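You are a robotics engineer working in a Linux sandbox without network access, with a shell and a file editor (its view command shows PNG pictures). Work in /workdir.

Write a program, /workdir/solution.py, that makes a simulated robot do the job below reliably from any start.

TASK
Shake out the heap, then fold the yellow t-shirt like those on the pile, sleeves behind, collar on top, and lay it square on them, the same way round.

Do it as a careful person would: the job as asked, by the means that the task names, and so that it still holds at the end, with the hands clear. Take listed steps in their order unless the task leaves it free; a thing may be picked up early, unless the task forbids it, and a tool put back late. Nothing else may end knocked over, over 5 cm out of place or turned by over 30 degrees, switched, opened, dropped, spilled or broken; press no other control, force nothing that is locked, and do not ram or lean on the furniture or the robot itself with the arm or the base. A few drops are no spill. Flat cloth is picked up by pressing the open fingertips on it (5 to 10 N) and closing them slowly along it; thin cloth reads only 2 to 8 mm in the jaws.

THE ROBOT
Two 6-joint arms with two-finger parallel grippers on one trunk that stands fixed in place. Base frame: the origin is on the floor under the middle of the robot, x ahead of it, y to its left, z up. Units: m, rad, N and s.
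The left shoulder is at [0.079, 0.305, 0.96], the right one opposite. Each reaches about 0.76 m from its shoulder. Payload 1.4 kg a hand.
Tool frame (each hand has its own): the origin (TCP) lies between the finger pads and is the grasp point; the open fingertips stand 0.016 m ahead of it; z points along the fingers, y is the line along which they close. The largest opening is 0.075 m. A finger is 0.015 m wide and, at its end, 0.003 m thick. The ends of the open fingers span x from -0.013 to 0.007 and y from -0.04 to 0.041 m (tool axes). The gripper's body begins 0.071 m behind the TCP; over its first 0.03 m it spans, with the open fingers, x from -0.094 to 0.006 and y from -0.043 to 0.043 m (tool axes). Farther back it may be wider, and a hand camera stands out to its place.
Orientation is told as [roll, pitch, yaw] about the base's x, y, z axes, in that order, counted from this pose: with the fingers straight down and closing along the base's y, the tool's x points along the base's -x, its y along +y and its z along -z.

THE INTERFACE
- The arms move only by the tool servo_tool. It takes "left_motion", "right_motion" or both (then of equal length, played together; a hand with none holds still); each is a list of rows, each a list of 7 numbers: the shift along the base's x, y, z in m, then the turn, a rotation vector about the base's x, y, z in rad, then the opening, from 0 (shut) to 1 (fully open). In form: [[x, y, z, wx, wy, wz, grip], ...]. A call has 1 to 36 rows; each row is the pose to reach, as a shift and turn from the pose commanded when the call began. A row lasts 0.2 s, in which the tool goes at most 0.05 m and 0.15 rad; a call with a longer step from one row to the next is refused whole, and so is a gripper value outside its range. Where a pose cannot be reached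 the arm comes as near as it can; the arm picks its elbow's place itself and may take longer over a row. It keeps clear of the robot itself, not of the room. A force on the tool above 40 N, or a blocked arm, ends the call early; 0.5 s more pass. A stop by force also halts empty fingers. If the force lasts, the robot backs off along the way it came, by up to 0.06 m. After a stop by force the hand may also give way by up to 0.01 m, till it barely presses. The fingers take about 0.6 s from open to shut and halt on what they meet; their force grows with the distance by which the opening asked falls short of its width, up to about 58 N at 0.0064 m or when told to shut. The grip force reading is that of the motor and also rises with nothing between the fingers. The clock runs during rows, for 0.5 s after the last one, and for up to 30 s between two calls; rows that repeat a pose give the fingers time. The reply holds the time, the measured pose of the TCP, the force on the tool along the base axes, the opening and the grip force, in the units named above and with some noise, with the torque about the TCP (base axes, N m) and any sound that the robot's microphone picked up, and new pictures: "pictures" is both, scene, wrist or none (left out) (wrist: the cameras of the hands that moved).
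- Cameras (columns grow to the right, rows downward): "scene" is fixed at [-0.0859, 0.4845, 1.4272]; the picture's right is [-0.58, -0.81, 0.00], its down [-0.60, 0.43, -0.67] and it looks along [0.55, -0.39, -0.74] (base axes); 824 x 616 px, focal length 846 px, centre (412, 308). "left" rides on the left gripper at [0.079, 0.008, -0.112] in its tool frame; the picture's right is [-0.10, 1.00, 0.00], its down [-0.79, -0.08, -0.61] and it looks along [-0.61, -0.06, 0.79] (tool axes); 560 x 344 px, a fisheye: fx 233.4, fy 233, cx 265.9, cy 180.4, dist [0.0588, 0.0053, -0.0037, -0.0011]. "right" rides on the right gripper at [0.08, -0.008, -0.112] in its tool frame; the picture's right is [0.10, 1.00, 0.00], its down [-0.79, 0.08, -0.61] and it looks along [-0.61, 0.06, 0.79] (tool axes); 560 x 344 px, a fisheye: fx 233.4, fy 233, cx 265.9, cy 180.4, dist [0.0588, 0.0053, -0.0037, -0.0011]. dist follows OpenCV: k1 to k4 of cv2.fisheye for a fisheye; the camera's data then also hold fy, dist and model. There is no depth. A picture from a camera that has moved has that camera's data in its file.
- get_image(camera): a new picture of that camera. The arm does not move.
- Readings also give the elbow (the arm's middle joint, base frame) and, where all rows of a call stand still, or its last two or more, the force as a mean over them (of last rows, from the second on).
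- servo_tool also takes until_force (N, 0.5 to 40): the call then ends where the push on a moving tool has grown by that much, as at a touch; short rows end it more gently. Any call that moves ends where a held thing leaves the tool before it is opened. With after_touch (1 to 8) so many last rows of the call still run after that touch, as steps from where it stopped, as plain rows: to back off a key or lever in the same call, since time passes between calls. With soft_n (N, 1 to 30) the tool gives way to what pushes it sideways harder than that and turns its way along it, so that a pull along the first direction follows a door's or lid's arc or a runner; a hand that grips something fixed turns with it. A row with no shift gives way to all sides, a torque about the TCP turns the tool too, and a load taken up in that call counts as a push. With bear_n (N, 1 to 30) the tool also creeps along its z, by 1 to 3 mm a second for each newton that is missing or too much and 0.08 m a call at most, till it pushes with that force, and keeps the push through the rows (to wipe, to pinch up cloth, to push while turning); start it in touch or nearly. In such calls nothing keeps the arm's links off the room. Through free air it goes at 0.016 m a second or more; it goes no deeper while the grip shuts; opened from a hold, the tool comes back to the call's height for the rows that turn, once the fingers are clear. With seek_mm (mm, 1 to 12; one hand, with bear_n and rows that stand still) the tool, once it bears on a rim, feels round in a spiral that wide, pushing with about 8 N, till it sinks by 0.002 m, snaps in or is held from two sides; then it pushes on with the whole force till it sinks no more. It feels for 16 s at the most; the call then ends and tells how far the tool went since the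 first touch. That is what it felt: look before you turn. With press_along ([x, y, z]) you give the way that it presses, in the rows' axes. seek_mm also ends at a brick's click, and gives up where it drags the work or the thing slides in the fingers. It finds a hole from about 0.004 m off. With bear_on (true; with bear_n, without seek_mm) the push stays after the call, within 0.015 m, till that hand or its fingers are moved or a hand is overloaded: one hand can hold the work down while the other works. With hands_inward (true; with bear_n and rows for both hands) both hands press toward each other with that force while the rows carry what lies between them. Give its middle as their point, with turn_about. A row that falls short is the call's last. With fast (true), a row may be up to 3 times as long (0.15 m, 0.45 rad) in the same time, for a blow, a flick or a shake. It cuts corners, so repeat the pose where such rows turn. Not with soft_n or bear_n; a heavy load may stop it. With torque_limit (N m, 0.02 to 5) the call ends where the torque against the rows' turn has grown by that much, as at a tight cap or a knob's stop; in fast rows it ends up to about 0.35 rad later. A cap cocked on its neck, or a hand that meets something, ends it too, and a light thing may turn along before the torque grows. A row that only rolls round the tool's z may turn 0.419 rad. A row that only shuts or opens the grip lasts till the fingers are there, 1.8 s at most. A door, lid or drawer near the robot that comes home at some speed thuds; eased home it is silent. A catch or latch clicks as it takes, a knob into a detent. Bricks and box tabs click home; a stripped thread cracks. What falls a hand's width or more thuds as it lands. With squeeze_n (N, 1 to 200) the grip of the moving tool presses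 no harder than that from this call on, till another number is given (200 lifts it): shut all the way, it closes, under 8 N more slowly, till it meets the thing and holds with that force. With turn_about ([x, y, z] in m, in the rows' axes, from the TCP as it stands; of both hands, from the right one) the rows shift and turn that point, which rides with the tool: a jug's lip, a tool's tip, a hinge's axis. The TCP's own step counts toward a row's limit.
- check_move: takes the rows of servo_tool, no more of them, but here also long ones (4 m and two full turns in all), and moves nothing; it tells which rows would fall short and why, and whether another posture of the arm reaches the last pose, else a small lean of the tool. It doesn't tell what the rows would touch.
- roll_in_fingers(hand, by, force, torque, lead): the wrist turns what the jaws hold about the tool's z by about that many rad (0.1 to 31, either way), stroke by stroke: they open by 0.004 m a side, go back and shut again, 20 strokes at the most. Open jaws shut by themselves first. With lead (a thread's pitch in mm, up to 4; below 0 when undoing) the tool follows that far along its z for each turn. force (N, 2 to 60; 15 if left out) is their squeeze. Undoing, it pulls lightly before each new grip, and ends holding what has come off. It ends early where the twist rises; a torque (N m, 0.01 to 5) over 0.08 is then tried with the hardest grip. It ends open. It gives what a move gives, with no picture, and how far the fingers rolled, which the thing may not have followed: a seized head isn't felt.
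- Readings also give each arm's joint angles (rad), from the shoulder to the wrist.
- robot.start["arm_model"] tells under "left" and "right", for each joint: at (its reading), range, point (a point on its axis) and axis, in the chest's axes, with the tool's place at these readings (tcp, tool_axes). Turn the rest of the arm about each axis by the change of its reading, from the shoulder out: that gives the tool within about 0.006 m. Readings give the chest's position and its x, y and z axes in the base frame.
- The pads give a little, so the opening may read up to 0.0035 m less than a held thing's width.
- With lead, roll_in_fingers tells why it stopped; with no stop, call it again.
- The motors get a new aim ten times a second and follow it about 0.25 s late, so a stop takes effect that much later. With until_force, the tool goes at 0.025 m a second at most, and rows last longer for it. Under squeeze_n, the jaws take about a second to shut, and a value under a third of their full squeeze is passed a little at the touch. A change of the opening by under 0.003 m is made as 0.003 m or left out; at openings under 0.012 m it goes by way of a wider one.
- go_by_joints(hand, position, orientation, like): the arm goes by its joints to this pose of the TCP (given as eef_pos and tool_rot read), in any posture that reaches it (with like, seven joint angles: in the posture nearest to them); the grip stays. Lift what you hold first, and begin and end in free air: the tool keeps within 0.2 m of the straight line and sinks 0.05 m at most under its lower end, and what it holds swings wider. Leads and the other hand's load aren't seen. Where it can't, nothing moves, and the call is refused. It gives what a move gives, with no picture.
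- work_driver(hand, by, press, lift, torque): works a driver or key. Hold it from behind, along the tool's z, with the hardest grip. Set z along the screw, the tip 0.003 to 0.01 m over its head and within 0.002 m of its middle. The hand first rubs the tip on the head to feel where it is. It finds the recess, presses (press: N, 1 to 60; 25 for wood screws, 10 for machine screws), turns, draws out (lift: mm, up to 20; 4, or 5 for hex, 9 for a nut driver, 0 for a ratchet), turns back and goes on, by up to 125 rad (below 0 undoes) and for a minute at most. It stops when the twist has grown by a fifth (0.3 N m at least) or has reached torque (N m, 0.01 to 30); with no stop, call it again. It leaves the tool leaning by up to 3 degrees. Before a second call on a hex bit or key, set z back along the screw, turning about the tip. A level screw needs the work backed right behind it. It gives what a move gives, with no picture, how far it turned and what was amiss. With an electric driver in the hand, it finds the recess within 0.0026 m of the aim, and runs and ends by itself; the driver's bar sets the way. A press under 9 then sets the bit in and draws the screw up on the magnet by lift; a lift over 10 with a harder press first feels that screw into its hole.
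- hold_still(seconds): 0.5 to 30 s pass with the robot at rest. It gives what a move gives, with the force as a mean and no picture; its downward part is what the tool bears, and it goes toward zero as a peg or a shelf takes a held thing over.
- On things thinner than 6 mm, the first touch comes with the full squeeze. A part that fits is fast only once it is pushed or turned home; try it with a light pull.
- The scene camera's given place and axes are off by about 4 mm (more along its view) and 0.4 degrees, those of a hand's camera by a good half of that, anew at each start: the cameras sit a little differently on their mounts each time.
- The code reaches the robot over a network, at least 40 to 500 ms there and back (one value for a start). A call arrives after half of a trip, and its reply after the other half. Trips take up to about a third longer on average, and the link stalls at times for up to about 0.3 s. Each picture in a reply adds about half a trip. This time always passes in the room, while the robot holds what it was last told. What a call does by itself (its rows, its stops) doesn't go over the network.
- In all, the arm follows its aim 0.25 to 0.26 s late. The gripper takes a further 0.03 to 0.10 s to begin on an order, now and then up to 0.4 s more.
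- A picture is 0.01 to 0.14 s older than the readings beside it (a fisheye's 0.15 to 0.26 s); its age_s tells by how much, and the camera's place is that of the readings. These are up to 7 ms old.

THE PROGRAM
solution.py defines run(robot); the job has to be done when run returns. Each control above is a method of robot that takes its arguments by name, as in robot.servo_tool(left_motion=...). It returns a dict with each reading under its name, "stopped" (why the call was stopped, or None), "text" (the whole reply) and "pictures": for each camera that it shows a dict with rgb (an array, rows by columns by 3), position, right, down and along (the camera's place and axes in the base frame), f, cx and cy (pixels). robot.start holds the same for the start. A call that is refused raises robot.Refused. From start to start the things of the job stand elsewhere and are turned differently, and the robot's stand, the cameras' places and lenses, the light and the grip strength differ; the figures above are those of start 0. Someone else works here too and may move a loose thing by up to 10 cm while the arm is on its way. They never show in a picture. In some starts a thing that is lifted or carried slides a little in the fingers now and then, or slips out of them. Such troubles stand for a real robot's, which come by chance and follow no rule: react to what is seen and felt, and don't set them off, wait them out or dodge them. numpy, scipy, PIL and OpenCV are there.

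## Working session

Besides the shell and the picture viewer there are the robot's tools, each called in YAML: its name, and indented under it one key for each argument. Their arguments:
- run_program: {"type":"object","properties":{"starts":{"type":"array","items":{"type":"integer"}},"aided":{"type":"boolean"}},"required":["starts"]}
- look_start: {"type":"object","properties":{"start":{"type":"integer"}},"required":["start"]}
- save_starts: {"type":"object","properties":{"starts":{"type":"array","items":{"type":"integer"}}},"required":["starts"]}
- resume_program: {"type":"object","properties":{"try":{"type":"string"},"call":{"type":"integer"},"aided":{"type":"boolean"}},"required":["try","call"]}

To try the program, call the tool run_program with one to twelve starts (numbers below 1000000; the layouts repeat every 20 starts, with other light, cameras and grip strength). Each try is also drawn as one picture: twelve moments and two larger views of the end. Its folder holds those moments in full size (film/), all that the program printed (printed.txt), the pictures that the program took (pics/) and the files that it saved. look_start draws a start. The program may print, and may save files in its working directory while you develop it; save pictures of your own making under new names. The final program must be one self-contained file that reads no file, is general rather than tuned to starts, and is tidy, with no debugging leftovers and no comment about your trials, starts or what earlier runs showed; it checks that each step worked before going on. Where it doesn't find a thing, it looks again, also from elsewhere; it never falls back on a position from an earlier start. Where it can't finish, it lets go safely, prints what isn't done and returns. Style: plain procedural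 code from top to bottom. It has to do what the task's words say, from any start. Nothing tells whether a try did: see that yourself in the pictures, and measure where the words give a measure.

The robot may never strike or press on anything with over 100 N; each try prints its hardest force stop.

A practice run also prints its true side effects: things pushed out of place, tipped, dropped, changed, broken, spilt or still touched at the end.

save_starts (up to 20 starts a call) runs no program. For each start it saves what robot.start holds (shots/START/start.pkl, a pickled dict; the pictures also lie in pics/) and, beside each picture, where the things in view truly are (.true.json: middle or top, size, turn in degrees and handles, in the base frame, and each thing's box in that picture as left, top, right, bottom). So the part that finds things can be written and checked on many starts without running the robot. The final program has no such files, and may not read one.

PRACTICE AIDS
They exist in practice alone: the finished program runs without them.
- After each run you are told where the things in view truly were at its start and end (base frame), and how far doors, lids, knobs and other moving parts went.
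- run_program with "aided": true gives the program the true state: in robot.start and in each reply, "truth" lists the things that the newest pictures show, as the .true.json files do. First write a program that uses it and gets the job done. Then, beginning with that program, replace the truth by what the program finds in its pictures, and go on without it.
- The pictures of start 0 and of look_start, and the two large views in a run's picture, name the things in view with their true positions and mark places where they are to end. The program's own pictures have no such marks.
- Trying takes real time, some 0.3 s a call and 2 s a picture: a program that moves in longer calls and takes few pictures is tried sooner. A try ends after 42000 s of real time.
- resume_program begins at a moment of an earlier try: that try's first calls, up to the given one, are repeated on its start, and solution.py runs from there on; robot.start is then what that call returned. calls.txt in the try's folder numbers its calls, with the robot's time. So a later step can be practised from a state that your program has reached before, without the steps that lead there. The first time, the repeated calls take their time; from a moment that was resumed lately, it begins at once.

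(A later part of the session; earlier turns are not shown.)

```bash
cd /workdir; grep -l "blocked" runs/04[23]_*/log.txt; grep -h -B7 -A3 "forearm on" runs/043_*/log.txt | sed 's/  */ /g' | cut -c1-230 | head -30; grep -h -B6 "row 3 (left hand): the arm was blocked" runs/043_*/log.txt | sed 's/  */ /g' | cut -c1-230
```

```text
runs/043_start63/log.txt
runs/043_start72/log.txt
 t=329.7 (210s) right to [0.203 0.087 1.21 ] y0.0 [0.2 0.7] err [-0.004 0.006 0.003] [ 0.005 -0.001 -0.002] F [-1.3, -3.9, -5.5] open 0.0017 
SNAP 47 hang scene [[0.298, 0.499, 0.875], [0.238, 0.19, 0.84], [0.185, 0.092, 1.191], [0.328, 0.525, 1.181]] [0.252, 0.313, 1.057] 0.2 1.203
 t=333.6 (246s) left to [0.657 0.423 0.782] y-0.3 [0.6 0.1] err [ 0.006 0.004 -0. ] [ 0.023 -0.016 -0.011] F [-10.4, -1.6, 3.2] open 0.0022 
 t=333.6 (246s) right to [ 0.543 -0.003 0.782] y0.0 [0.2 0.5] err [ 0.007 -0.005 0. ] [-0.002 -0.004 -0.016] F [-11.3, -3.4, 0.5] open 0.0016 
 t=335.8 (96s) left to [0.651 0.417 0.901] y-0.3 [0.7 0.1] err [-0.005 0. -0.059] [-0.012 0.066 0.002] F [-7.6, -1.8, -1.5] open 0.0352 stopped in row 7 (right hand): the arm was blocked; the commanded pose is now the measured one
 t=335.8 (96s) right to [ 0.557 -0.035 0.901] y0.0 [0.2 0.6] err [-0.023 -0.001 -0.072] [-0.038 0.152 0.03 ] F [-4.2, -0.8, -2.1] open 0.0347 stopped in row 7 (right hand): the arm was blocked; the commanded pose is now the measur
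TROUBLE a move was stopped: stopped in row 7 (right hand): the arm was blocked; the commanded pose is now the measured one
 t=337.8 (8s) left to [0.62 0.411 0.961] y-0.3 [0.6 0.1] err [ 0.017 0.004 -0.101] [-0.001 0.006 -0.001] F [-10.5, -2.3, -1.0] open 0.0352 stopped in row 6 (right hand): the arm was blocked (forearm on something outside); the comm
 t=337.8 (8s) right to [ 0.53 -0.061 0.948] y0.0 [0.2 0.6] err [-0.012 0.018 -0.1 ] [-0.097 0.129 0.037] F [10.6, 5.3, 0.1] open 0.0347 stopped in row 6 (right hand): the arm was blocked (forearm on something outside); the command
 t=342.2 (15s) left to [0.407 0.204 1.251] y1.7 [ 0.8 -0.2] err [ 0.001 0. -0.003] [ 0.007 -0.004 -0.005] F [2.9, 0.7, 4.0] open 0.0083 
 t=342.2 (15s) right to [ 0.38 -0.23 0.98] y0.3 [0. 0.] err [ 0.007 -0.001 0.002] [ 0.013 -0.013 0.003] F [-2.5, -0.9, -0.9] open 0.0073 
SNAP 48 after_failed left [[0.371, 0.485, 0.744], [0.262, 0.182, 0.751], [0.521, -0.01, 0.761], [0.656, 0.446, 0.742]] [0.492, 0.247, 0.746] 0.72 0.769
 t=397.1 (43s) left to [0.341 0.123 0.759] y-0.3 [0.4 0.1] err [-0.001 0.001 0.004] [-0.002 0.006 -0.006] F [-2.6, 2.0, 10.0] open 0.0488 
 t=398.7 (89s) left to [0.348 0.146 0.759] y-0.3 [0.4 0.1] err [ 0.001 -0.005 0.002] [-0.022 -0.013 0.006] F [-1.7, -0.5, 7.9] open 0.0015 
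 t=402.4 (157s) left to [0.711 0.266 1.23 ] y-1.9 [ 1.4 -0.2] err [-0.001 -0.001 0.001] [-0.017 0.006 -0.006] F [-9.4, 1.0, -3.2] open 0.0004 
 t=402.4 (157s) right to [0.607 0.012 1.23 ] y-1.3 [1.1 0.6] err [-0.001 0.003 -0.005] [-0.01 -0.001 -0.005] F [-9.9, -4.1, -8.0] open 0.0026 
TROUBLE the shirt slipped out of the fingers
 t=406.2 (88s) right to [0.44 0.15 0.79] y-0.9 [0.2 0.2] err [0.067 0.041 0.058] [ 0.233 -0.248 -0.115] F [9.3, 3.0, 13.4] open 0.0022 
 t=407.6 (41s) right to [0.44 0.15 0.79] y-0.9 [0.2 0.2] err [0.022 0.024 0.008] [ 0.092 -0.118 -0.029] F [4.2, 3.9, 2.0] open 0.0022 stopped in row 3 (left hand): the arm was blocked; the commanded pose is now the measured one 
```

```bash
cd /workdir; wc -l dev/m1.py dev/m2.py dev/devlog.py dev/m3.py dev/m4.py; cat dev/mk.sh; cat dev/m3.py
```

```text
  387 dev/m1.py
  276 dev/m2.py
   19 dev/devlog.py
  178 dev/m3.py
  525 dev/m4.py
 1385 total
#!/bin/bash
cd /workdir/dev; f=""; for n in m1 m2 devlog m3 m4 "$@"; do f="$f $n.py"; done; cat $f > ../solution.py
# ---------------------------------------------------------------- looking and handling

def parking():
    return {"right": swing("right", pose_at("right", np.array([0.38, -0.23, 0.98]), 0.3), 0.1)}


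def look(spin, tag=""):
    """A picture from the left arm's lookout posture, turned by spin, with the right arm out of the way."""
    play({"left": swing("left", forward("left", LOOKOUT + [spin, 0, 0, 0, 0, 0]), 0.1), **parking()}, rest=2)
    return picture("left", tag)


def spin_for(xy):
    return float(np.clip(azimuth("left", xy) + 0.25, 0, 2.1))


def overview(tag, z=TABLE_Z + 0.004, spin=0.0):
    """A map with the whole shirt on it, from as many sides as that takes."""
    cams = []
    for extra in (0, 0.4, -0.35, 0.9, 1.6):
        cams.append(look(min(spin + extra, 2.3), tag if not cams else "more"))
        view = read_view(cams, z)
        found = view["patch"].sum() * CELL ** 2 > 0.01
        if found and (len(cams) > 2 or not (grown(view["patch"], 0.006) & view["unseen"]).any()):
            return view
    raise Trouble("the shirt is not to be seen")


def press_and_close(stances):
    """Presses the open fingertips on the cloth with about 8 N and closes them along it, the inner one standing still."""
    rows, grips = {}, {h: opening / WIDEST for h, (*_, opening) in stances.items()}
    stiffness = {h: 1200 * max(1, 0.42 / norm(p[:2] - BASE[h][:2])) ** 2 for h, (p, *_) in stances.items()}
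    for h, (p, R, _, _) in stances.items():
        depth = 0.002 + 4.8 / stiffness[h] - 0.007 * norm(R[:2, 2])
        high, near, deep = ((p + z * UP, R) for z in (0.032, 0.012, -depth))
        rows[h] = swing(h, high, grips[h]) + line(high, near, grips[h], 0.021) + line(near, deep, grips[h], 0.007)
    play(rows, pressing=True)
    for _ in range(4):
        lack = {h: 8 - S["reply"][h + "_force"][2] for h in stances}
        rows = {h: [(S["origin"][h][0] - np.clip(lack[h] / stiffness[h], -0.008, 0.006) * UP, R, grips[h])]
                for h, (_, R, _, _) in stances.items() if not -7 < lack[h] < 3}
        if not rows:
            break
        play(rows, pressing=True)
    play({h: [(S["origin"][h][0] + at(axis, 0) * opening / 2 * slid, R, grips[h] * (1 - shut)) for slid, shut in CLOSING]
          for h, (_, R, axis, opening) in stances.items()}, pressing=True)


def inward(grasps, lean):
    """Leans of that size that point the two hands toward each other."""
    across = unit(grasps["left"][0] - grasps["right"][0])
    return {"left": -lean * across, "right": lean * across}


def pinch(view, grasps, bite=0.022, leans=None, rolls=None, doubt=0.01):
    """grasps: hand -> (a point on the cloth's edge, the way into the cloth). Gives the bite that took hold.

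    Each hand corrects its aim by a close picture. One that comes up with too little looks again and bites deeper.
    """
    shifts = {h: np.zeros(2) for h in grasps}
    rolls = dict(rolls or {h: 0 for h in grasps})

    def stance_of(h, depth=bite, dip=0.09):
        edge, way = grasps[h]
        found = stance(h, edge + shifts[h], way, depth, leans[h] if leans else (0, 0), rolls[h], dip)
        if not found:
            raise Trouble("the shirt's edge is out of reach")
        rolls[h] = wrap(split(found[1])[0] - azimuth(h, found[0]))
        return found

    rows = {}
    for h in grasps:
        *pose, _, opening = stance_of(h)
        high = lifted(h, pose, 0.09)
        rows[h] = swing(h, high, opening / WIDEST) + line(high, lifted(h, pose, 0.06), opening / WIDEST, 0.03)
        log("PINCH", h, grasps[h], split(pose[1]), "r %.3f" % norm(pose[0][:2] - BASE[h][:2]), "opening %.3f" % opening)  #DEV
    for depth, dip, enough in ((bite, 0.09, 0.00195), (bite + 0.009, 0.16, 0.0014), (bite + 0.022, 0.04, 0.0012)):
        play(in_turns(rows), rest=1)
        for h in rows:
            before = shifts[h]
            shifts[h], agreement = shift_of(view, picture(h, "hover"), grasps[h][0], 0.08)
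            log("shift", h, shifts[h], "agree %.2f" % agreement)  #DEV
            if norm(shifts[h] - before) > 0.025:
                play({h: swing(h, lifted(h, stance_of(h)[:2], 0.06), S["grip"][h])}, rest=2)
                shifts[h], agreement = shift_of(view, picture(h, "hover"), grasps[h][0], 0.08)
                log("shift again", h, shifts[h], "agree %.2f" % agreement)  #DEV
            if agreement < 0.5:
                raise Trouble("the shirt is not where it lay")
            if depth == bite:
                learn(view, grasps[h][0], shifts[h], doubt if h == "left" else 2 * doubt)
        log("eps", np.linalg.solve(S["weight"], S["evidence"]))  #DEV
        press_and_close({h: stance_of(h, depth, dip) for h in rows})
        rows = {h: line(S["origin"][h], lifted(h, measured(h), 0.07), 0.7, least=4) for h in rows if not holds(h, enough)}
        if not rows:
            return depth
        log("EMPTY", list(rows), [S["reply"][h + "_opening"] for h in rows])  #DEV
    raise Trouble("the fingers got no hold on the shirt")


def release(hands, away=(0, 0), opening=0.035, sweep=(0, 0)):
    """Opens the hands and lifts them off. With sweep, they first stroke the edge that they held down flat."""
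    rows, grip = {}, opening / WIDEST
    for h in hands:
        p, R = S["origin"][h]
        rows[h] = line((p, R), (p + (0.003 + opening / 2 * abs(R[2, 1])) * UP, R), grip, least=3)
        if norm(sweep):
            p, R = pose_at(h, p + at(sweep, 0.006), *split(R))
            rows[h] += line(rows[h][-1], (p, R), grip, 0.02)
        out = pose_at(h, p - (0.025 + 0.04 * norm(R[:2, 2])) * R[:, 2] + at(away, 0), *split(R))
        rows[h] += line(rows[h][-1], out, grip, 0.02) + line(out, lifted(h, out, 0.08), grip)
    play(rows)


def let_go():
    """Puts down what the hands still hold, well on the table, and takes them up from it."""
    for _ in range(3):
        try:
            high = [h for h in HANDS if holds(h) and fingertips(h)[2] > ground(fingertips(h)[:2]) + 0.07]
            if high:
                middle = np.mean([measured(h)[0] for h in high], 0)
                move = at([0.44, 0.28 if "left" in high else 0.15], middle[2]) - middle
                plans = {}
                for h in high:
                    p = measured(h)[0] + move
                    low = at(p, TABLE_Z + 0.05)
                    plans[h] = ([p], pose_at(h, low, turned_yaw(h, low, 0)))
                carry(plans)
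            busy = [h for h in HANDS if S["grip"][h] == 0 or fingertips(h)[2] < TABLE_Z + 0.09]
            if busy:
                release(busy)
            return
        except Trouble as trouble:
            print("While letting go:", trouble)
    play({h: [(*S["origin"][h], 0.5)] * 3 for h in HANDS})


def lay(tops, ends, height=0.042):
    """Lifts the shirt to the tops, shakes it there and draws it out over the table to the ends."""
    hands = list(tops)

    def yaw_for(h, places):
        if len(hands) == 1:
            return 0.0
        now = measured("left")[0] - measured("right")[0]
        return turned_yaw(h, places[h], wrap(bearing(places["left"] - places["right"]) - bearing(now)))

    drag = np.mean([ends[h] - tops[h][:2] for h in hands], 0)
    high = {h: pose_at(h, tops[h], yaw_for(h, tops)) for h in hands}
    low = {h: pose_at(h, at(ends[h], TABLE_Z + height), yaw_for(h, ends), -0.5 * unit(drag)) for h in hands}
    carry({h: ([measured(h)[0] + 0.1 * UP], high[h]) for h in hands})
    jerk = at(0.06 * unit(drag), -0.1)
    move_held({h: [(p + k * jerk, R, 0) for k in (1, 1, 0, 0, 1, 1, 0, 0, 0)] for h, (p, R) in high.items()}, fast=True)
    snap("scene", "hang")  #DEV
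    carry({h: ([at(tops[h], TABLE_Z + 0.028 + 0.9 * norm(drag))], low[h]) for h in hands})
    return unit(drag)


def both(middle, across, span):
    """Places for the two hands, span apart on a line in the direction across."""
    reach = np.zeros(len(middle))
    reach[:2] = span / 2 * heading(across)
    return {"left": middle + reach, "right": middle - reach}


def turn_over(hands, way, steps, lean, step):
    """Carries the held edge through steps of distance along way and height; the fingers end leaning back."""
    plans = {}
    for h in hands:
        R, tip = measured(h)[1], fingertips(h)
        yaw, tilt = split(R)
        kept = tilt - (tilt @ way) * way if len(hands) > 1 else np.zeros(2)
        tips = [tip + at(gone * way, height) for gone, height in steps]
        R_end = pose_at(h, tips[-1] + 0.016 * UP, yaw, kept - lean * way)[1]
        points = [p - 0.016 * unit(R[:, 2] + (R_end - R)[:, 2] * (k + 1) / len(tips)) for k, p in enumerate(tips)]
        plans[h] = (points[:-1], pose_at(h, points[-1], yaw, split(R_end)[1]))
    carry(plans, step)
```

```bash
cd /workdir; cat dev/m1.py
```

```text
"""Shakes out the yellow t-shirt, folds it and lays it on the pile.

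The shirt is lifted, shaken and laid out until it lies flat on its front. Both sides are folded
onto its back and the hem onto the shoulders. It is then turned over, turned round and lifted
onto the pile.
"""
import itertools
import math
import pickle  #DEV
import time  #DEV

import cv2
import numpy as np
from scipy.ndimage import gaussian_filter1d, maximum_filter1d
from scipy.optimize import least_squares
from scipy.spatial.transform import Rotation
np.set_printoptions(precision=3, suppress=True, linewidth=200)  #DEV

# The robot
HANDS = ("left", "right")
BASE = {"left": np.array([0.06, 0.3, 0.96]), "right": np.array([0.06, -0.3, 0.96])}
LOW = np.array([-2.5, -1.5, 0.06, -1.51, -1.5, -2.03])
HIGH = np.array([2.5, 2.03, 3.03, 1.51, 1.5, 2.03])
UP = np.array([0.0, 0.0, 1.0])
DOWN = np.diag([-1.0, 1.0, -1.0])
TOOL = np.array([0.044, 0.0, 0.1663])
WIDEST = 0.075
BEAM = (np.array([-0.166, -0.435, 0.8]), np.array([0.166, 0.435, 0.86]))
SHELL = np.array([[x, side * y, z, radius] for side in (1, -1) for x, y, z, radius in (
    (0.005, 0.02, 0.01, 0.002), (0.004, 0.03, -0.043, 0.005), (-0.039, 0.018, -0.034, 0.015), (0.091, 0, -0.119, 0.01),
    (-0.004, 0.035, -0.065, 0.01), (-0.076, 0.025, -0.067, 0.023), (-0.049, 0, -0.144, 0.026))])
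TIPS = np.array([[0.007, 0, 0.016], [-0.013, 0, 0.016]])
HULL = np.array([[x, y, -0.071] for x in (-0.094, 0.006) for y in (-0.055, 0, 0.055)]
                + [[x, y, -0.035] for x in (-0.045, 0.007) for y in (-0.05, 0, 0.05)]
                + [[x, y, z] for x in (0.062, 0.1) for y in (-0.022, 0.022) for z in (-0.095, -0.13)])
FINGER = np.array([[0.008, -0.001, 0.018], [0.008, 0.005, 0.018], [-0.014, -0.001, 0.018], [-0.014, 0.005, 0.018],
                   [0.008, -0.001, -0.065], [0.008, 0.03, -0.045], [0.008, 0.03, -0.065], [-0.07, -0.001, -0.05],
                   [-0.07, 0.03, -0.05]])
PALM = np.array([[x, y, z] for x in (0.008, -0.02, -0.09) for y in (-0.046, 0.046) for z in (-0.06, -0.085)])
LOOKOUT = np.array([-0.12, -0.04, 1.02, 1.38, -0.07, -1.88])
CLOSING = ((0.5, 0.25), (0.75, 0.5), (0.9, 0.75), (1, 1), (1, 1))
LEANS = sorted(itertools.product(np.arange(-2, 2, 0.08), repeat=2), key=np.linalg.norm)[:1400]

# The table and the shirts
TABLE_Z = 0.74
WALL = (np.array([0.7071, -0.7071]), 0.575)
PILE_Z = 0.782
SHIRT_WIDTH, SHIRT_LENGTH = 0.31, 0.425
FOLDED_WIDTH, FOLDED_LENGTH = 0.189, 0.229
PILE_EDGES = np.array([0.0925, 0.0925, 0.115, 0.108])
PRINT_OFFSET = 0.035
HEM_PLACE, TIPS_PLACE = np.array([0.276, 0.296]), np.array([0.6, 0.21])
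RUNWAY = (np.array([0.245, 0.25]), np.array([0.946, -0.324]))
LAUNCH = (np.array([0.35, 0.46]), np.array([1.0, 0.0]))
BLADE_LEAN, BLADE_OFFSET = 0.56, 0.028

# The map of the table as seen from above
CELL = 0.002
CORNER = np.array([-0.25, -0.25])
GRID = np.stack(np.meshgrid(np.arange(-0.25, 0.95, CELL), np.arange(-0.25, 1.1, CELL)), -1)

TIME_LIMIT = 680

S = {}


class Trouble(Exception):
    """A step did not work."""


def log(*a):  #DEV
    with open("log.txt", "a") as f:  #DEV
        print(*a, file=f)  #DEV
#DEV
#DEV
# ---------------------------------------------------------------- geometry

def rot(v):
    return cv2.Rodrigues(np.asarray(v, float))[0]


def rotvec(R):
    return Rotation.from_matrix(R).as_rotvec()


def norm(v):
    return np.linalg.norm(v, axis=-1)


def unit(v):
    return np.asarray(v, float) / (norm(v) + 1e-12)


def wrap(a):
    return (a + np.pi) % (2 * np.pi) - np.pi


def at(xy, z):
    return np.array([xy[0], xy[1], z])


def heading(a):
    return np.stack([np.cos(a), np.sin(a)], -1)


def bearing(v):
    return math.atan2(v[1], v[0])


def left_of(v):
    return np.stack([-v[..., 1], v[..., 0]], -1)


def local(points, frame):
    """A frame is an origin and a direction; gives how far the points lie to its left and along it."""
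    return (points - frame[0]) @ np.array([left_of(frame[1]), frame[1]]).T


def world(points, frame):
    return frame[0] + np.asarray(points) @ np.array([left_of(frame[1]), frame[1]])


def off_pile(points, pile):
    """How far the points lie outside of the pile's edges."""
    return norm(np.maximum(np.abs(local(points, pile)) - [FOLDED_WIDTH / 2, FOLDED_LENGTH / 2], 0))


def ground(xy):
    return PILE_Z + 0.012 if S["pile"] and off_pile(xy, S["pile"]) < 0.01 else TABLE_Z


# ---------------------------------------------------------------- the arms

def forward(hand, q):
    out = at(heading(q[0]), 0)
    a = q[1] + q[2] + q[3]
    upper, fore, last, across = (math.sin(b) * out + math.cos(b) * UP
                                 for b in (q[1], q[1] + q[2] - 0.24, a, a + np.pi / 2))
    wrist = BASE[hand] + 0.02 * out + 0.264 * upper + 0.2522 * fore + 0.074 * last
    R = np.column_stack([across, np.cross(UP, out), last]) @ rot([-q[4], 0, 0]) @ rot([0, 0, q[5]])
    return wrist + R @ TOOL, R


def inverse(hand, p, R):
    """The joint angles for a pose, whatever their ranges."""
    w = p - R @ TOOL - BASE[hand]
    az = bearing(w)
    out, side = at(heading(az), 0), at(heading(az + np.pi / 2), 0)
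    a = math.atan2(R[:, 2] @ out, R[2, 2])
    if a < -0.6:
        a += 2 * np.pi
    across = math.cos(a) * out - math.sin(a) * UP
    r, h = w @ out - 0.02 - 0.074 * math.sin(a), w[2] - 0.074 * math.cos(a)
    c = min(1, max(-1, (r * r + h * h - 0.264 ** 2 - 0.2522 ** 2) / (2 * 0.264 * 0.2522)))
    bend = math.acos(c)
    first = math.atan2(r, h) - math.atan2(0.2522 * math.sin(bend), 0.264 + 0.2522 * c)
    return np.array([az, first, bend + 0.24, a - first - bend - 0.24, math.asin(min(1, max(-1, R[:, 2] @ side))),
                     math.atan2(-(across @ R[:, 1]), across @ R[:, 0])])


def azimuth(hand, p):
    return bearing(p[:2] - BASE[hand][:2])


def posed(yaw, lean):
    """The tool turned by yaw, its fingers leaning toward the level vector lean by its length."""
    return rot([lean[1], -lean[0], 0]) @ rot(yaw * UP) @ DOWN


def split(R):
    """The yaw and the lean of an orientation."""
    lean = unit(R[:2, 2]) * math.acos(np.clip(-R[2, 2], -1, 1))
    return bearing((rot([-lean[1], lean[0], 0]) @ R @ DOWN)[:, 0]), lean


def room(p, R):
    """How far the gripper stays from the beam, the shoulders and the wall."""
    x, y, z = balls = (p + SHELL[:, :3] @ R.T).T
    to_beam = norm(np.maximum(np.maximum(BEAM[0] - balls.T, balls.T - BEAM[1]), 0))
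    to_shoulder = norm(np.column_stack([x, np.abs(y), np.maximum(z - 0.02, 0.96)]) - BASE["left"]) - 0.065
    return (np.min([to_beam, to_shoulder, WALL[1] - WALL[0] @ [x, y]], 0) - SHELL[:, 3]).min()


def allowed(hand, p, R, floor=TABLE_Z, slack=0.0):
    """Whether the arm reaches the pose with the gripper clear of the table, the wall and the robot."""
    q = inverse(hand, p, R)
    return (q[2] > 0.55 + 14 * slack and np.all(q > LOW + slack) and np.all(q < HIGH - slack)
            and p[2] + (HULL @ R[2]).min() > floor + 0.012 and room(p, R) > 0.008 + 0.4 * slack)


def clearance(poses):
    """About how much room is left between the two arms."""
    parts = []
    for hand, (p, R) in poses.items():
        q = inverse(hand, p, R)
        elbow = BASE[hand] + at((0.02 + 0.264 * math.sin(q[1])) * heading(q[0]), 0.264 * math.cos(q[1]))
        joints = [BASE[hand], elbow, p - R @ TOOL, p + R @ [-0.044, 0, -0.09]]
        links = np.vstack([np.linspace(a, b, 10) for a, b in zip(joints, joints[1:])])
        parts.append((np.vstack([links, p + HULL @ R.T]), np.r_[[0.035] * len(links), [0] * len(HULL)]))
    (a, thick_a), (b, thick_b) = parts
    return (norm(a[:, None] - b) - thick_a[:, None] - thick_b).min()


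def pose_at(hand, p, yaw, lean=(0, 0), slack=0.01):
    """A pose at p, or else just above it, with the yaw and the lean nearest to those wished."""
    az = azimuth(hand, p)
    yaw = az + np.clip(wrap(yaw - az), -1.8, 1.8)
    for rise in np.arange(0, 0.1, 0.015):
        for extra in LEANS:
            R = posed(yaw, np.add(lean, extra))
            if allowed(hand, p + rise * UP, R, slack=slack):
                return p + rise * UP, R
    raise Trouble("a place is out of reach")


def turned_yaw(hand, p, turn):
    """The yaw at p for a hand that turns by so much on its way there, as far as its wrist allows."""
    here, R = measured(hand)
    roll = wrap(split(R)[0] - azimuth(hand, here)) + turn + azimuth(hand, here) - azimuth(hand, p)
    return azimuth(hand, p) + np.clip(roll, -1.8, 1.8)


def lifted(hand, pose, rise):
    return pose_at(hand, pose[0] + rise * UP, *split(pose[1]))


def stance(hand, edge, way, bite, lean=(0, 0), roll=0.0, dip=0.09):
    """How to stand on the cloth with one fingertip bite inside its edge and the other one outside; or None.

    Gives place, orientation, closing direction and opening. The outer finger dips a little lower, so that
    it scoops the cloth toward the inner one. Where the edge is too far away the bite goes deeper.
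    """
    best = None
    for depth in bite + np.array([0, 0.012, 0.025, 0.04]):
        spot, opening = edge + depth * way, min(depth + 0.018, WIDEST)
        az = azimuth(hand, spot)
        for off, flip in itertools.product(sorted(np.arange(-1.4, 1.41, 0.1), key=abs), (0, np.pi)):
            axis = heading(bearing(way) + off)
            yaw = az + wrap(bearing(axis) + np.pi / 2 + flip - az)
            wish = heading(yaw) @ lean
            for tilt in sorted(np.arange(-0.77, 0.78, 0.07), key=lambda t: abs(t - wish)):
                cost = (abs(off) + 0.6 * abs(tilt - wish) + 3 * max(abs(tilt) - 0.57, 0) + 0.15 * abs(yaw - az - roll)
                        + 25 * (depth - bite) + 600 * (depth - bite) ** 2)
                if best and cost >= best[0]:
                    continue
                R = rot(dip * np.cross(at(axis, 0), UP)) @ posed(yaw, tilt * heading(yaw))
                tips = TIPS @ R.T
                lowest = np.average(tips, 0, np.exp(-(tips[:, 2] - tips[:, 2].min()) / 0.004))
                p = at(spot - opening / 2 * axis - lowest[:2], ground(spot) - tips[:, 2].min())
                if (allowed(hand, p, R, slack=0.02) and allowed(hand, p + 0.04 * UP, R)
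                        and allowed(hand, p + at(opening / 2 * axis, -0.015), R, floor=0, slack=0.01)):
                    best = (cost, p, R, axis, opening)
                    break
    return best and best[1:]


def measured(hand):
    reply = S["reply"]
    return np.array(reply[hand + "_eef_pos"]), Rotation.from_euler("xyz", reply[hand + "_tool_rot"]).as_matrix() @ DOWN


def fingertips(hand):
    p, R = measured(hand)
    return p + 0.016 * R[:, 2]


def holds(hand, least=0.0005):
    return S["grip"][hand] == 0 and least < S["reply"][hand + "_opening"] < 0.035


def play(paths, rest=0, pressing=False, **options):
    """paths: hand -> rows of place, orientation and grip. So many rows of rest follow.

    A move counts from where the hand stands, or from its last command if it is pressing on something.
    """
    count = max(map(len, paths.values())) + rest
    paths = {h: [(*S["origin"][h], None)] + rows + rows[-1:] * (count - len(rows)) for h, rows in paths.items()}
    for i in range(0, count, 36):
        motions, goals = {}, {h: rows[i:i + 37][-1] for h, rows in paths.items()}
        for h, rows in paths.items():
            p0, R0, _ = rows[i]
            motions[h + "_motion"] = [[*map(float, p - p0), *map(float, rotvec(R @ R0.T)), float(g)]
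                                      for p, R, g in rows[i + 1:i + 37]]
        t0 = time.time()  #DEV
        try:
            S["reply"] = S["robot"].servo_tool(**motions, **options)
        except S["robot"].Refused as refusal:
            raise Trouble(f"a move was refused: {refusal}")
        for h, (p, R, g) in goals.items():  #DEV
            r, m = S["reply"], measured(h)  #DEV
            log("  t=%.1f (%.0fs)" % (r["t"], time.time() - t0), h, "to", p, "y%.1f" % split(R)[0], np.round(split(R)[1], 1), "err", m[0] - p, rotvec(m[1] @ R.T), "F", r[h + "_force"], "open", r[h + "_opening"], r["stopped"] or "", [v for k, v in r.items() if k.startswith(h + " hand")] or "", r.get("sound", ""))  #DEV
        for h, (p, R, grip) in goals.items():
            S["grip"][h], S["origin"][h] = grip, measured(h)
        if S["reply"]["stopped"]:
            raise Trouble(f"a move was stopped: {S['reply']['stopped']}")
        if any(norm(measured(h)[0] - p) > 0.045 or norm(rotvec(measured(h)[1] @ R.T)) > 0.3 for h, (p, R, _) in goals.items()):
            raise Trouble("an arm fell short of its goal")
        if pressing:
            S["origin"].update({h: goal[:2] for h, goal in goals.items()})


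def line(a, b, grip, step=0.04, least=1):
    turn = rotvec(b[1] @ a[1].T)
    n = max(least, math.ceil(norm(b[0] - a[0]) / step), math.ceil(norm(turn) / 0.13))
    return [(a[0] + (b[0] - a[0]) * k / n, rot(turn * k / n) @ a[1], grip) for k in range(1, n + 1)]


def into_rows(paths, grip, step):
    """Cuts finely drawn paths of equal length into the rows of a move."""
    costs = [[max(norm(b[0] - a[0]) / step, norm(rotvec(b[1] @ a[1].T)) / 0.14, 1e-6) for a, b in zip(path, path[1:])]
             for path in paths.values()]
    clock = np.concatenate([[0], np.cumsum(np.max(costs, 0))])
    marks = np.interp(np.linspace(0, clock[-1], math.ceil(clock[-1]) + 1)[1:], clock, np.arange(len(clock)))
    rows = {h: [] for h in paths}
    for (h, path), mark in itertools.product(paths.items(), marks):
        i = min(int(mark), len(path) - 2)
        (p, R), (p1, R1) = path[i:i + 2]
        rows[h].append((p + (p1 - p) * (mark - i), rot(rotvec(R1 @ R.T) * (mark - i)) @ R, grip))
    return rows


def swing(hand, goal, grip):
    """Rows that take an empty hand to the goal by its joints, by a higher way if it would come near the beam."""
    ends = [S["origin"][hand], goal]
    for rise in (0, 0.06, 0.12):
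        keys = [ends[0], *(lifted(hand, pose, rise) for pose in ends if rise and pose[0][2] < 0.9), goal]
        joints = [inverse(hand, *pose) for pose in keys]
        path = [forward(hand, q) for a, b in zip(joints, joints[1:]) for q in np.linspace(a, b, 25)[1:]][:-1]
        if min(room(*pose) for pose in path) > min(0.005, *(room(*pose) - 0.003 for pose in ends)):
            break
    return into_rows({hand: [ends[0]] + path + [goal]}, grip, 0.047)[hand]


def in_turns(rows):
    """Holds one of two arms back for a while, if they would come too near each other on their ways."""
    def least(paths):
        return min(clearance({h: path[min(i, len(path) - 1)][:2] for h, path in paths.items()})
                   for i in range(max(map(len, paths.values()))))

    if len(rows) < 2:
        return rows
    options = [{**rows, h: [(*S["origin"][h], S["grip"][h])] * wait + rows[h]}
               for h, wait in (("right", 0), ("right", 8), ("left", 8), ("right", 16))]
    return max(options, key=lambda paths: round(min(least(paths), 0.07), 2))


def carry_path(hand, points, R_end, counts):
    """Poses through the points that lean outward as far as the arm needs."""
    p0, R0 = S["origin"][hand]
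    (yaw0, lean0), (yaw1, lean1) = split(R0), split(R_end)
    yaw0 = azimuth(hand, p0) + wrap(yaw0 - azimuth(hand, p0))
    yaw1 = azimuth(hand, points[-1]) + wrap(yaw1 - azimuth(hand, points[-1]))
    legs = [np.linspace(a, b, n + 1)[1:] for a, b, n in zip([p0] + points, points, counts)]
    places = np.vstack([p0] + legs)
    outward = np.array([azimuth(hand, p) for p in places])
    yaws = np.clip(np.linspace(yaw0, yaw1, len(places)), outward - 1.9, outward + 1.9)
    leans = np.linspace(lean0, lean1, len(places))
    needs = [0]
    for p, yaw, lean, out in zip(places[1:], yaws[1:], leans[1:], heading(outward[1:])):
        fitting = (e + 0.03 * (e > 0) for e in np.arange(0, 2.1, 0.04) if allowed(hand, p, posed(yaw, lean + e * out)))
        needs.append(next(fitting, needs[-1]))
    gone = np.concatenate([[0], np.cumsum(norm(np.diff(places, axis=0)))])
    path = [(p0, R0)]
    for p, yaw, lean, out, need, s in list(zip(places, yaws, leans, heading(outward), needs, gone))[1:]:
        early = min(np.max(needs - 3 * np.abs(gone - s)), 6 * s, 6 * (gone[-1] - s))
        R = posed(yaw, lean + max(early, need) * out)
        path.append((p, R if allowed(hand, p, R) else posed(yaw, lean + need * out)))
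    return path


def move_held(rows, **options):
    """Plays rows with the shirt in hand, in short stretches, and checks the hold after each."""
    count = max(map(len, rows.values()))
    for part in np.array_split(range(count), math.ceil(count / 10)):
        play({h: path[max(part[0] - 1, 0):part[-1] + 1] for h, path in rows.items()}, **options)
        if not all(map(holds, rows)):
            raise Trouble("the shirt slipped out of the fingers")


def carry(plans, step=0.047):
    """plans: hand -> (places on the way, last pose). The hands pass their places together."""
    points = {h: [*via, end[0]] for h, (via, end) in plans.items()}
    legs = np.max([norm(np.diff([S["origin"][h][0]] + points[h], axis=0)) for h in plans], 0)
    counts = np.maximum(np.ceil(legs / 0.012).astype(int), 2)
    move_held(into_rows({h: carry_path(h, points[h], end[1], counts) for h, (_, end) in plans.items()}, 0, step))
```

```bash
cd /workdir; cat dev/m2.py; cat dev/devlog.py
```

```text
# ---------------------------------------------------------------- seeing

def cells(xy):
    return (np.asarray(xy) - CORNER) / CELL


def disc(radius):
    size = 2 * round(radius / CELL) + 1
    return cv2.getStructuringElement(cv2.MORPH_ELLIPSE, (size, size))


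def grown(mask, radius):
    return cv2.dilate(mask.astype(np.uint8), disc(radius)) > 0


def sample(image, points):
    where = cells(points).astype(np.float32)
    return cv2.remap(image.astype(np.float32), where[..., 0], where[..., 1], cv2.INTER_LINEAR)


def project(cam, points, widest=1.08):
    x, y, z = np.moveaxis((points - cam["position"]) @ cam["axes"], -1, 0)
    r = np.hypot(x, y) + 1e-9
    a = np.arctan2(r, z)
    bent = np.where(a < widest, a * np.polyval([*cam["dist"][::-1], 1], a * a), 50) / r
    return np.stack([cam["cx"] + cam["f"] * bent * x, cam["cy"] + cam["fy"] * bent * y], -1)


def picture(hand, tag=""):
    """A new picture from the hand's camera, with the gripper blacked out."""
    reply = S["robot"].get_image(camera=hand)
    keep(hand, tag, reply)  #DEV
    cam = dict(reply["pictures"][hand])
    p, R = measured(hand)
    cam.update(rgb=np.maximum(cam["rgb"], 1), position=np.array(cam["position"]), tcp=p,
               axes=np.column_stack([cam["right"], cam["down"], cam["along"]]))
    finger = FINGER + [0, S["reply"][hand + "_opening"] / 2, 0]
    for part in (finger, finger * [1, -1, 1], PALM):
        cv2.fillConvexPoly(cam["rgb"], cv2.convexHull(np.int32(project(cam, p + part @ R.T, 3))), (0, 0, 0))
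    return cam


def from_above(cam, z, turn=(0, 0, 0)):
    """The picture as a map, if all lay at the height z and the hand were off by turn (camera axes)."""
    points = (np.dstack([GRID, np.full(GRID.shape[:2], z)]) - cam["tcp"]) @ rot(cam["axes"] @ turn) + cam["tcp"]
    pixels = project(cam, points).astype(np.float32)
    top = cv2.remap(cam["rgb"], pixels[..., 0], pixels[..., 1], cv2.INTER_LINEAR)
    return top * ~grown(top.max(-1) == 0, CELL)[..., None]


def colours(top):
    """Masks of the yellow cloth, the bare wood, the blue print and pale things."""
    rgb = cv2.GaussianBlur(top.astype(np.float32), (0, 0), 0.8) + 4
    red, green = np.log(rgb[..., 0] / rgb[..., 1]), np.log(rgb[..., 1] / rgb[..., 2])
    score = green - 2 * red
    lit = (rgb.max(-1) > 28) & (top.max(-1) > 0)
    warm = lit & (red > 0.14) & (green > 0.18) & (score < 0.15)
    cast, warmth = -0.15, 0.7
    if warm.sum() > 500:
        cast, warmth = np.clip(np.median(score[warm]), -0.35, 0.05), np.median((red + green)[warm])
    sure = lit & (score > cast + 0.45) & (green > 0.6)
    margin, dimmest = 0.35, 0
    if sure.sum() > 100:
        margin, dimmest = np.clip(0.36 * (np.median(score[sure]) - cast), 0.22, 0.45), 0.36 * np.median(rgb[sure, 0])
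    yellow = lit & (score > cast + margin) & (green > 0.42) & (red > -0.1) & (rgb[..., 0] > dimmest)
    blue = lit & (red < -0.2) & (green < 0.25) & (rgb[..., 1] > 50)
    pale = lit & ~blue & (red + green < warmth - 0.33) & (rgb[..., 1] > 70)
    return dict(yellow=yellow, blue=blue, pale=pale, wood=lit & ~yellow & ~pale & (red > 0.14) & (green > 0.18))


def largest(mask):
    """The outline of the mask's largest patch, and the patch with its holes filled."""
    mask = cv2.morphologyEx(mask.astype(np.uint8), cv2.MORPH_OPEN, disc(0.003))
    found = cv2.findContours(mask, cv2.RETR_EXTERNAL, cv2.CHAIN_APPROX_NONE)[0]
    if not found:
        return np.zeros((0, 2)), mask > 0
    best = max(found, key=cv2.contourArea)
    return best[:, 0] * CELL + CORNER, cv2.drawContours(np.zeros_like(mask), [best], -1, 1, -1) > 0


def read_view(cams, z):
    """A map from pictures of the lookout posture, with the shirt's patch and outline."""
    turn = np.linalg.solve(S["weight"], S["evidence"])
    top = from_above(cams[0], z, turn)
    for cam in cams[1:]:
        top = np.where(top.any(-1, keepdims=True), top, from_above(cam, z, turn))
    view = dict(colours(top), cam=cams[0], z=z, turn=turn, unseen=~top.any(-1), light=top[..., :2].mean(-1))
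    view["top"] = top  #DEV
    patch = largest(view["yellow"])[1]
    view["outline"], view["patch"] = largest(view["yellow"] | (view["blue"] & grown(patch, 0.02)))
    return view


def shift_of(view, cam, xy, reach):
    """How far the cloth round xy lies in a close picture from where the view has it, and how well the two agree."""
    close = colours(from_above(cam, view["z"]))
    steps = np.arange(-0.11, 0.111, CELL)
    wider = np.arange(-0.11 - reach, 0.111 + reach, CELL)
    window, area = (np.stack(np.meshgrid(s, s), -1) for s in (steps, wider))
    votes = sample(close["yellow"] | close["blue"], xy + window) - sample(close["wood"], xy + window)
    votes *= np.exp(-0.5 * (norm(window) / 0.05) ** 2).astype(np.float32)
    fit = cv2.matchTemplate(2 * sample(view["patch"], xy + area) - 1, votes, cv2.TM_CCORR)
    shifts = window[0, 0] - area[:fit.shape[0], :fit.shape[1]]
    best = np.unravel_index(np.argmax(fit - 200 * (norm(shifts) / reach) ** 2), fit.shape)
    return shifts[best], fit[best] / (np.abs(votes).sum() + 1)


def learn(view, xy, shift, doubt):
    """Refines the estimate of how far the hand is really turned in the lookout posture."""
    cam, point = view["cam"], at(xy, view["z"])
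    ray = point - cam["position"]
    moves = np.cross(cam["axes"].T, point - cam["tcp"])
    J = (moves - np.outer(moves[:, 2] / ray[2], ray))[:, :2].T
    S["weight"] = S["weight"] + J.T @ J / doubt ** 2
    S["evidence"] = S["evidence"] + J.T @ (shift + J @ view["turn"]) / doubt ** 2


def share(mask, frame, across, along):
    """The part of a rectangle in the frame that the mask covers."""
    return sample(mask, world(np.stack(np.meshgrid(np.linspace(*across, 40), np.linspace(*along, 40)), -1), frame)).mean()


def find_tips(view):
    """The corners and ends of the cloth, sharpest first: place, the way into the cloth, and bluntness."""
    outline, kernel = view["outline"], disc(0.035).astype(np.float32)
    blunt = sample(cv2.filter2D(view["patch"].astype(np.float32), -1, kernel / kernel.sum()), outline[None])[0]
    cloth = GRID[view["patch"]]
    tips = []
    for i in np.argsort(blunt):
        near = norm(outline - outline[i]) < 0.025
        if (blunt[i] < 0.42 or not tips) and blunt[i] <= blunt[near].min() and all(norm(outline[i] - t[0]) > 0.02 for t in tips):
            tips.append((outline[i], unit(cloth[norm(cloth - outline[i]) < 0.05].mean(0) - outline[i]), blunt[i]))
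    return tips


def stitches(view, frame, across):
    """How plainly a dark line of stitches runs along the edge on which the frame stands."""
    strip = world(np.stack(np.meshgrid(np.linspace(*across, 80), np.arange(-0.03, 0.08, 0.001)), -1), frame)
    edge = gaussian_filter1d((1 - sample(view["patch"], strip)[:59]).sum(0), 3).round().astype(int)
    light = np.log(5 + np.take_along_axis(sample(view["light"], strip), edge + np.arange(8, 29)[:, None], 0))
    dark = maximum_filter1d((light[:-8] + light[8:]) / 2 - light[4:-4], 3, axis=0)[1:-1]
    return np.quantile(dark, 0.2, axis=1).max()


def find_hem(view, tips, expected):
    """The frame on the middle of the hem that points into the shirt, and the hem's width; or None.

    A doubtful hem counts if it lies at an expected place.
    """
    best, patch = (1.0, None), view["patch"]
    for (right, _, blunt_right), (left, _, blunt_left) in itertools.permutations(tips, 2):
        half = norm(left - right) / 2
        if not 0.115 < half < 0.18:
            continue
        frame = ((left + right) / 2, -left_of(unit(left - right)))
        middle = (0.03 - half, half - 0.03)
        body = share(patch, frame, middle, (0.025, 0.13)) - share(patch, frame, (-half, half), (-0.06, -0.02))
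        if body < 0.85:
            continue
        straight = share(patch, frame, middle, (0.003, 0.015)) - share(patch, frame, middle, (-0.015, -0.003))
        flank = min(share(patch, frame, (s * (half - 0.035), s * (half - 0.015)), (0.02, 0.16))
                    - share(patch, frame, (s * (half + 0.015), s * (half + 0.035)), (0.02, 0.16)) for s in (1, -1))
        score = (body + 0.3 * straight + 0.4 * flank - 2.5 * abs(2 * half - SHIRT_WIDTH) - max(blunt_left, blunt_right)
                 + 11 * np.clip(stitches(view, frame, middle), 0, 0.05) + 0.4 * any(norm(frame[0] - xy) < 0.06 for xy in expected))
        if score > 0.8: log("   hem?", right, left, "score %.2f body %.2f straight %.2f flank %.2f width %.3f seam %.3f" % (score, body, straight, flank, 2 * half, stitches(view, frame, middle)))  #DEV
        if score > best[0]:
            best = (score, (frame, 2 * half))
    return best[1]


def square_up(view, frame, sides):
    """Fits the frame to the hem and to the given sides of the shirt."""
    for window in (0.04, 0.025, 0.015):
        u, w = local(view["outline"], frame).T
        rows, gaps = [[1, 0, 0], [0, 1, 0], [0, 0, 0.5]], [0, 0, 0]
        for i in np.flatnonzero((np.abs(u) < 0.08 + 0.02 * len(sides)) & (np.abs(w) < window)):
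            rows.append([0, 1, -u[i]])
            gaps.append(w[i])
        for side in sides:
            for i in np.flatnonzero((np.abs(u - side * SHIRT_WIDTH / 2) < window) & (w > 0.03) & (w < 0.21)):
                rows.append([1, 0, w[i]])
                gaps.append(u[i] - side * SHIRT_WIDTH / 2)
        across, along, turn = np.linalg.lstsq(np.array(rows), np.array(gaps), rcond=None)[0]
        frame = (world([across, along], frame), heading(bearing(frame[1]) + turn))
    return frame


def follow(before, frame, view, side):
    """Finds a frame of an earlier view again, by the part of the outline that a fold on this side leaves alone."""
    def window(margin):
        return np.stack(np.meshgrid(np.arange(-140 - margin, 141 + margin), np.arange(-135 - margin, 136 + margin)), -1) * CELL

    centre = np.array([0, SHIRT_LENGTH / 2])
    middle = (world(centre, frame), frame[1])
    rim = grown(before["patch"], 0.02) & grown(~before["patch"], 0.02)
    votes = sample((2.0 * before["patch"] - 1) * rim, world(window(0), middle)) * (side * window(0)[..., 0] < 0.06)
    best = (0.6, None)
    for way in heading(bearing(frame[1]) + np.radians(np.arange(-15, 15.1, 1))):
        fit = cv2.matchTemplate(2 * sample(view["patch"], world(window(55), (middle[0], way))) - 1, votes, cv2.TM_CCORR)
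        row, column = np.unravel_index(fit.argmax(), fit.shape)
        if fit.max() / np.abs(votes).sum() > best[0]:
            origin = world((np.array([column, row]) - 55) * CELL - centre, (middle[0], way))
            best = (fit.max() / np.abs(votes).sum(), (origin, way))
    log("FOLLOW", best)  #DEV
    if not best[1]:
        raise Trouble("the shirt has lost its shape")
    return best[1]


def outermost(view, frame, side, along):
    """The point of the outline that lies farthest out on one side, within a stretch of the frame."""
    u, w = local(view["outline"], frame).T
    inside = (w > along[0]) & (w < along[1])
    if not inside.any():
        raise Trouble("the shirt is not where it lay")
    far = np.max(side * u[inside])
    return np.array([side * far, np.median(w[inside & (side * u > far - 0.005)])])


def ends_at(view, frame, across):
    """Where the cloth begins and ends along the frame, on a line parallel to it."""
    u, w = local(view["outline"], frame).T
    w = w[np.abs(u - across) < 0.008]
    if not len(w):
        raise Trouble("the shirt is not where it lay")
    return w.min(), w.max()


def reaches(view, frame):
    """How far a folded shirt reaches to the frame's left, right, front and back: along most of each edge, and at the most."""
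    places, found = local(view["outline"], frame), []
    for (axis, half), side in itertools.product(((0, 0.09), (1, 0.07)), (1, -1)):
        out, along = side * places[:, axis], places[:, 1 - axis]
        profile = [out[np.abs(along - t) < 0.005].max(initial=0) for t in np.linspace(-half, half, 15)]
        found.append((np.median(profile), out.max()))
    return np.transpose(found)


def print_of(view, cloth):
    """The middle and the area of the blue print that lies on the given cloth."""
    count, labels, stats, middles = cv2.connectedComponentsWithStats(view["blue"].astype(np.uint8))
    for i in 1 + np.argsort(-stats[1:, cv2.CC_STAT_AREA])[:6]:
        blob = labels == i
        if cloth[grown(blob, 0.016) & ~grown(blob, 0.008)].mean() > 0.6:
            return middles[i] * CELL + CORNER, stats[i, cv2.CC_STAT_AREA] * CELL ** 2
    return None, 0.0


def fit_folded(votes, guesses, reach):
    """The frame, near one of the guesses, of the folded shirt's rectangle that takes in the most votes."""
    steps = np.arange(-0.13 - reach, 0.13 + reach, CELL)
    window = np.stack(np.meshgrid(steps, steps), -1)
    size = tuple(2 * round(s / 2 / CELL) + 1 for s in (FOLDED_WIDTH, FOLDED_LENGTH))
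    best = None
    for guess in guesses:
        score = cv2.GaussianBlur(cv2.blur(sample(votes, world(window, guess)), size), (0, 0), 3)
        score -= 0.01 * (norm(window) / reach) ** 2 + (norm(window) > reach)
        i = np.unravel_index(score.argmax(), score.shape)
        if best is None or score[i] > best[0]:
            best = (score[i], (world(window[i], guess), guess[1]))
    return best


def find_folded(view, colour, collars=np.arange(0, 6.28, 0.1)):
    """The frame on the middle of a folded shirt of that colour that points to its collar; or None."""
    spot, area = print_of(view, view[colour])
    if area < 0.001:
        return None
    votes = (view[colour] | view["blue"]) * 1.0 - view["wood"]
    _, frame = fit_folded(votes, [(spot + PRINT_OFFSET * way, way) for way in heading(collars)], 0.02)
    ways = heading(bearing(frame[1]) + np.radians(np.arange(-6, 6.1, 0.5)))
    score, frame = fit_folded(votes, [(frame[0], way) for way in ways], 0.03)
    log("FOLDED", colour, frame, "score %.2f print" % score, local(spot, frame), area)  #DEV
    return frame if score > 0.55 else None


def keep(hand, tag, r):  #DEV
    for t in r.get("truth") or []:  #DEV
        if t["name"].startswith("yellow"): S["truth"] = t  #DEV
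        if "white" in t["name"]: S["true pile"] = t  #DEV
    S["n"] = S.get("n", 0) + 1  #DEV
    r = {**S["reply"], **r}  #DEV
    d = dict(hand=hand, cam=r["pictures"][hand], truth=r.get("truth"), tag=tag, t=r["t"], eps=np.linalg.solve(S["weight"], S["evidence"]), weight=S["weight"], evidence=S["evidence"], pile=S.get("true pile"), frame=S.get("frame"))  #DEV
    if hand != "scene": d.update(pose=measured(hand), q=r[hand + "_joint angles"], opening=r[hand + "_opening"])  #DEV
    pickle.dump(d, open("shot_%03d_%03d_%s_%s.pkl" % (S["n"], int(r["t"]), hand, tag), "wb"))  #DEV
    t = S.get("truth", {})  #DEV
    for u in r.get("truth") or []:  #DEV
        if "folded" in u["name"] and tag != "hover": log("   ", u["name"], u["centre"], u["yaw"], u["tilt"])  #DEV
    if tag not in ("hover", "shut"): log("SNAP", S["n"], tag, hand, t.get("own_corners"), t.get("neck"), t.get("lies_open"), t.get("top_z"))  #DEV
#DEV
#DEV
def snap(hand, tag):  #DEV
    keep(hand, tag, S["robot"].get_image(camera=hand))  #DEV
#DEV
#DEV
```

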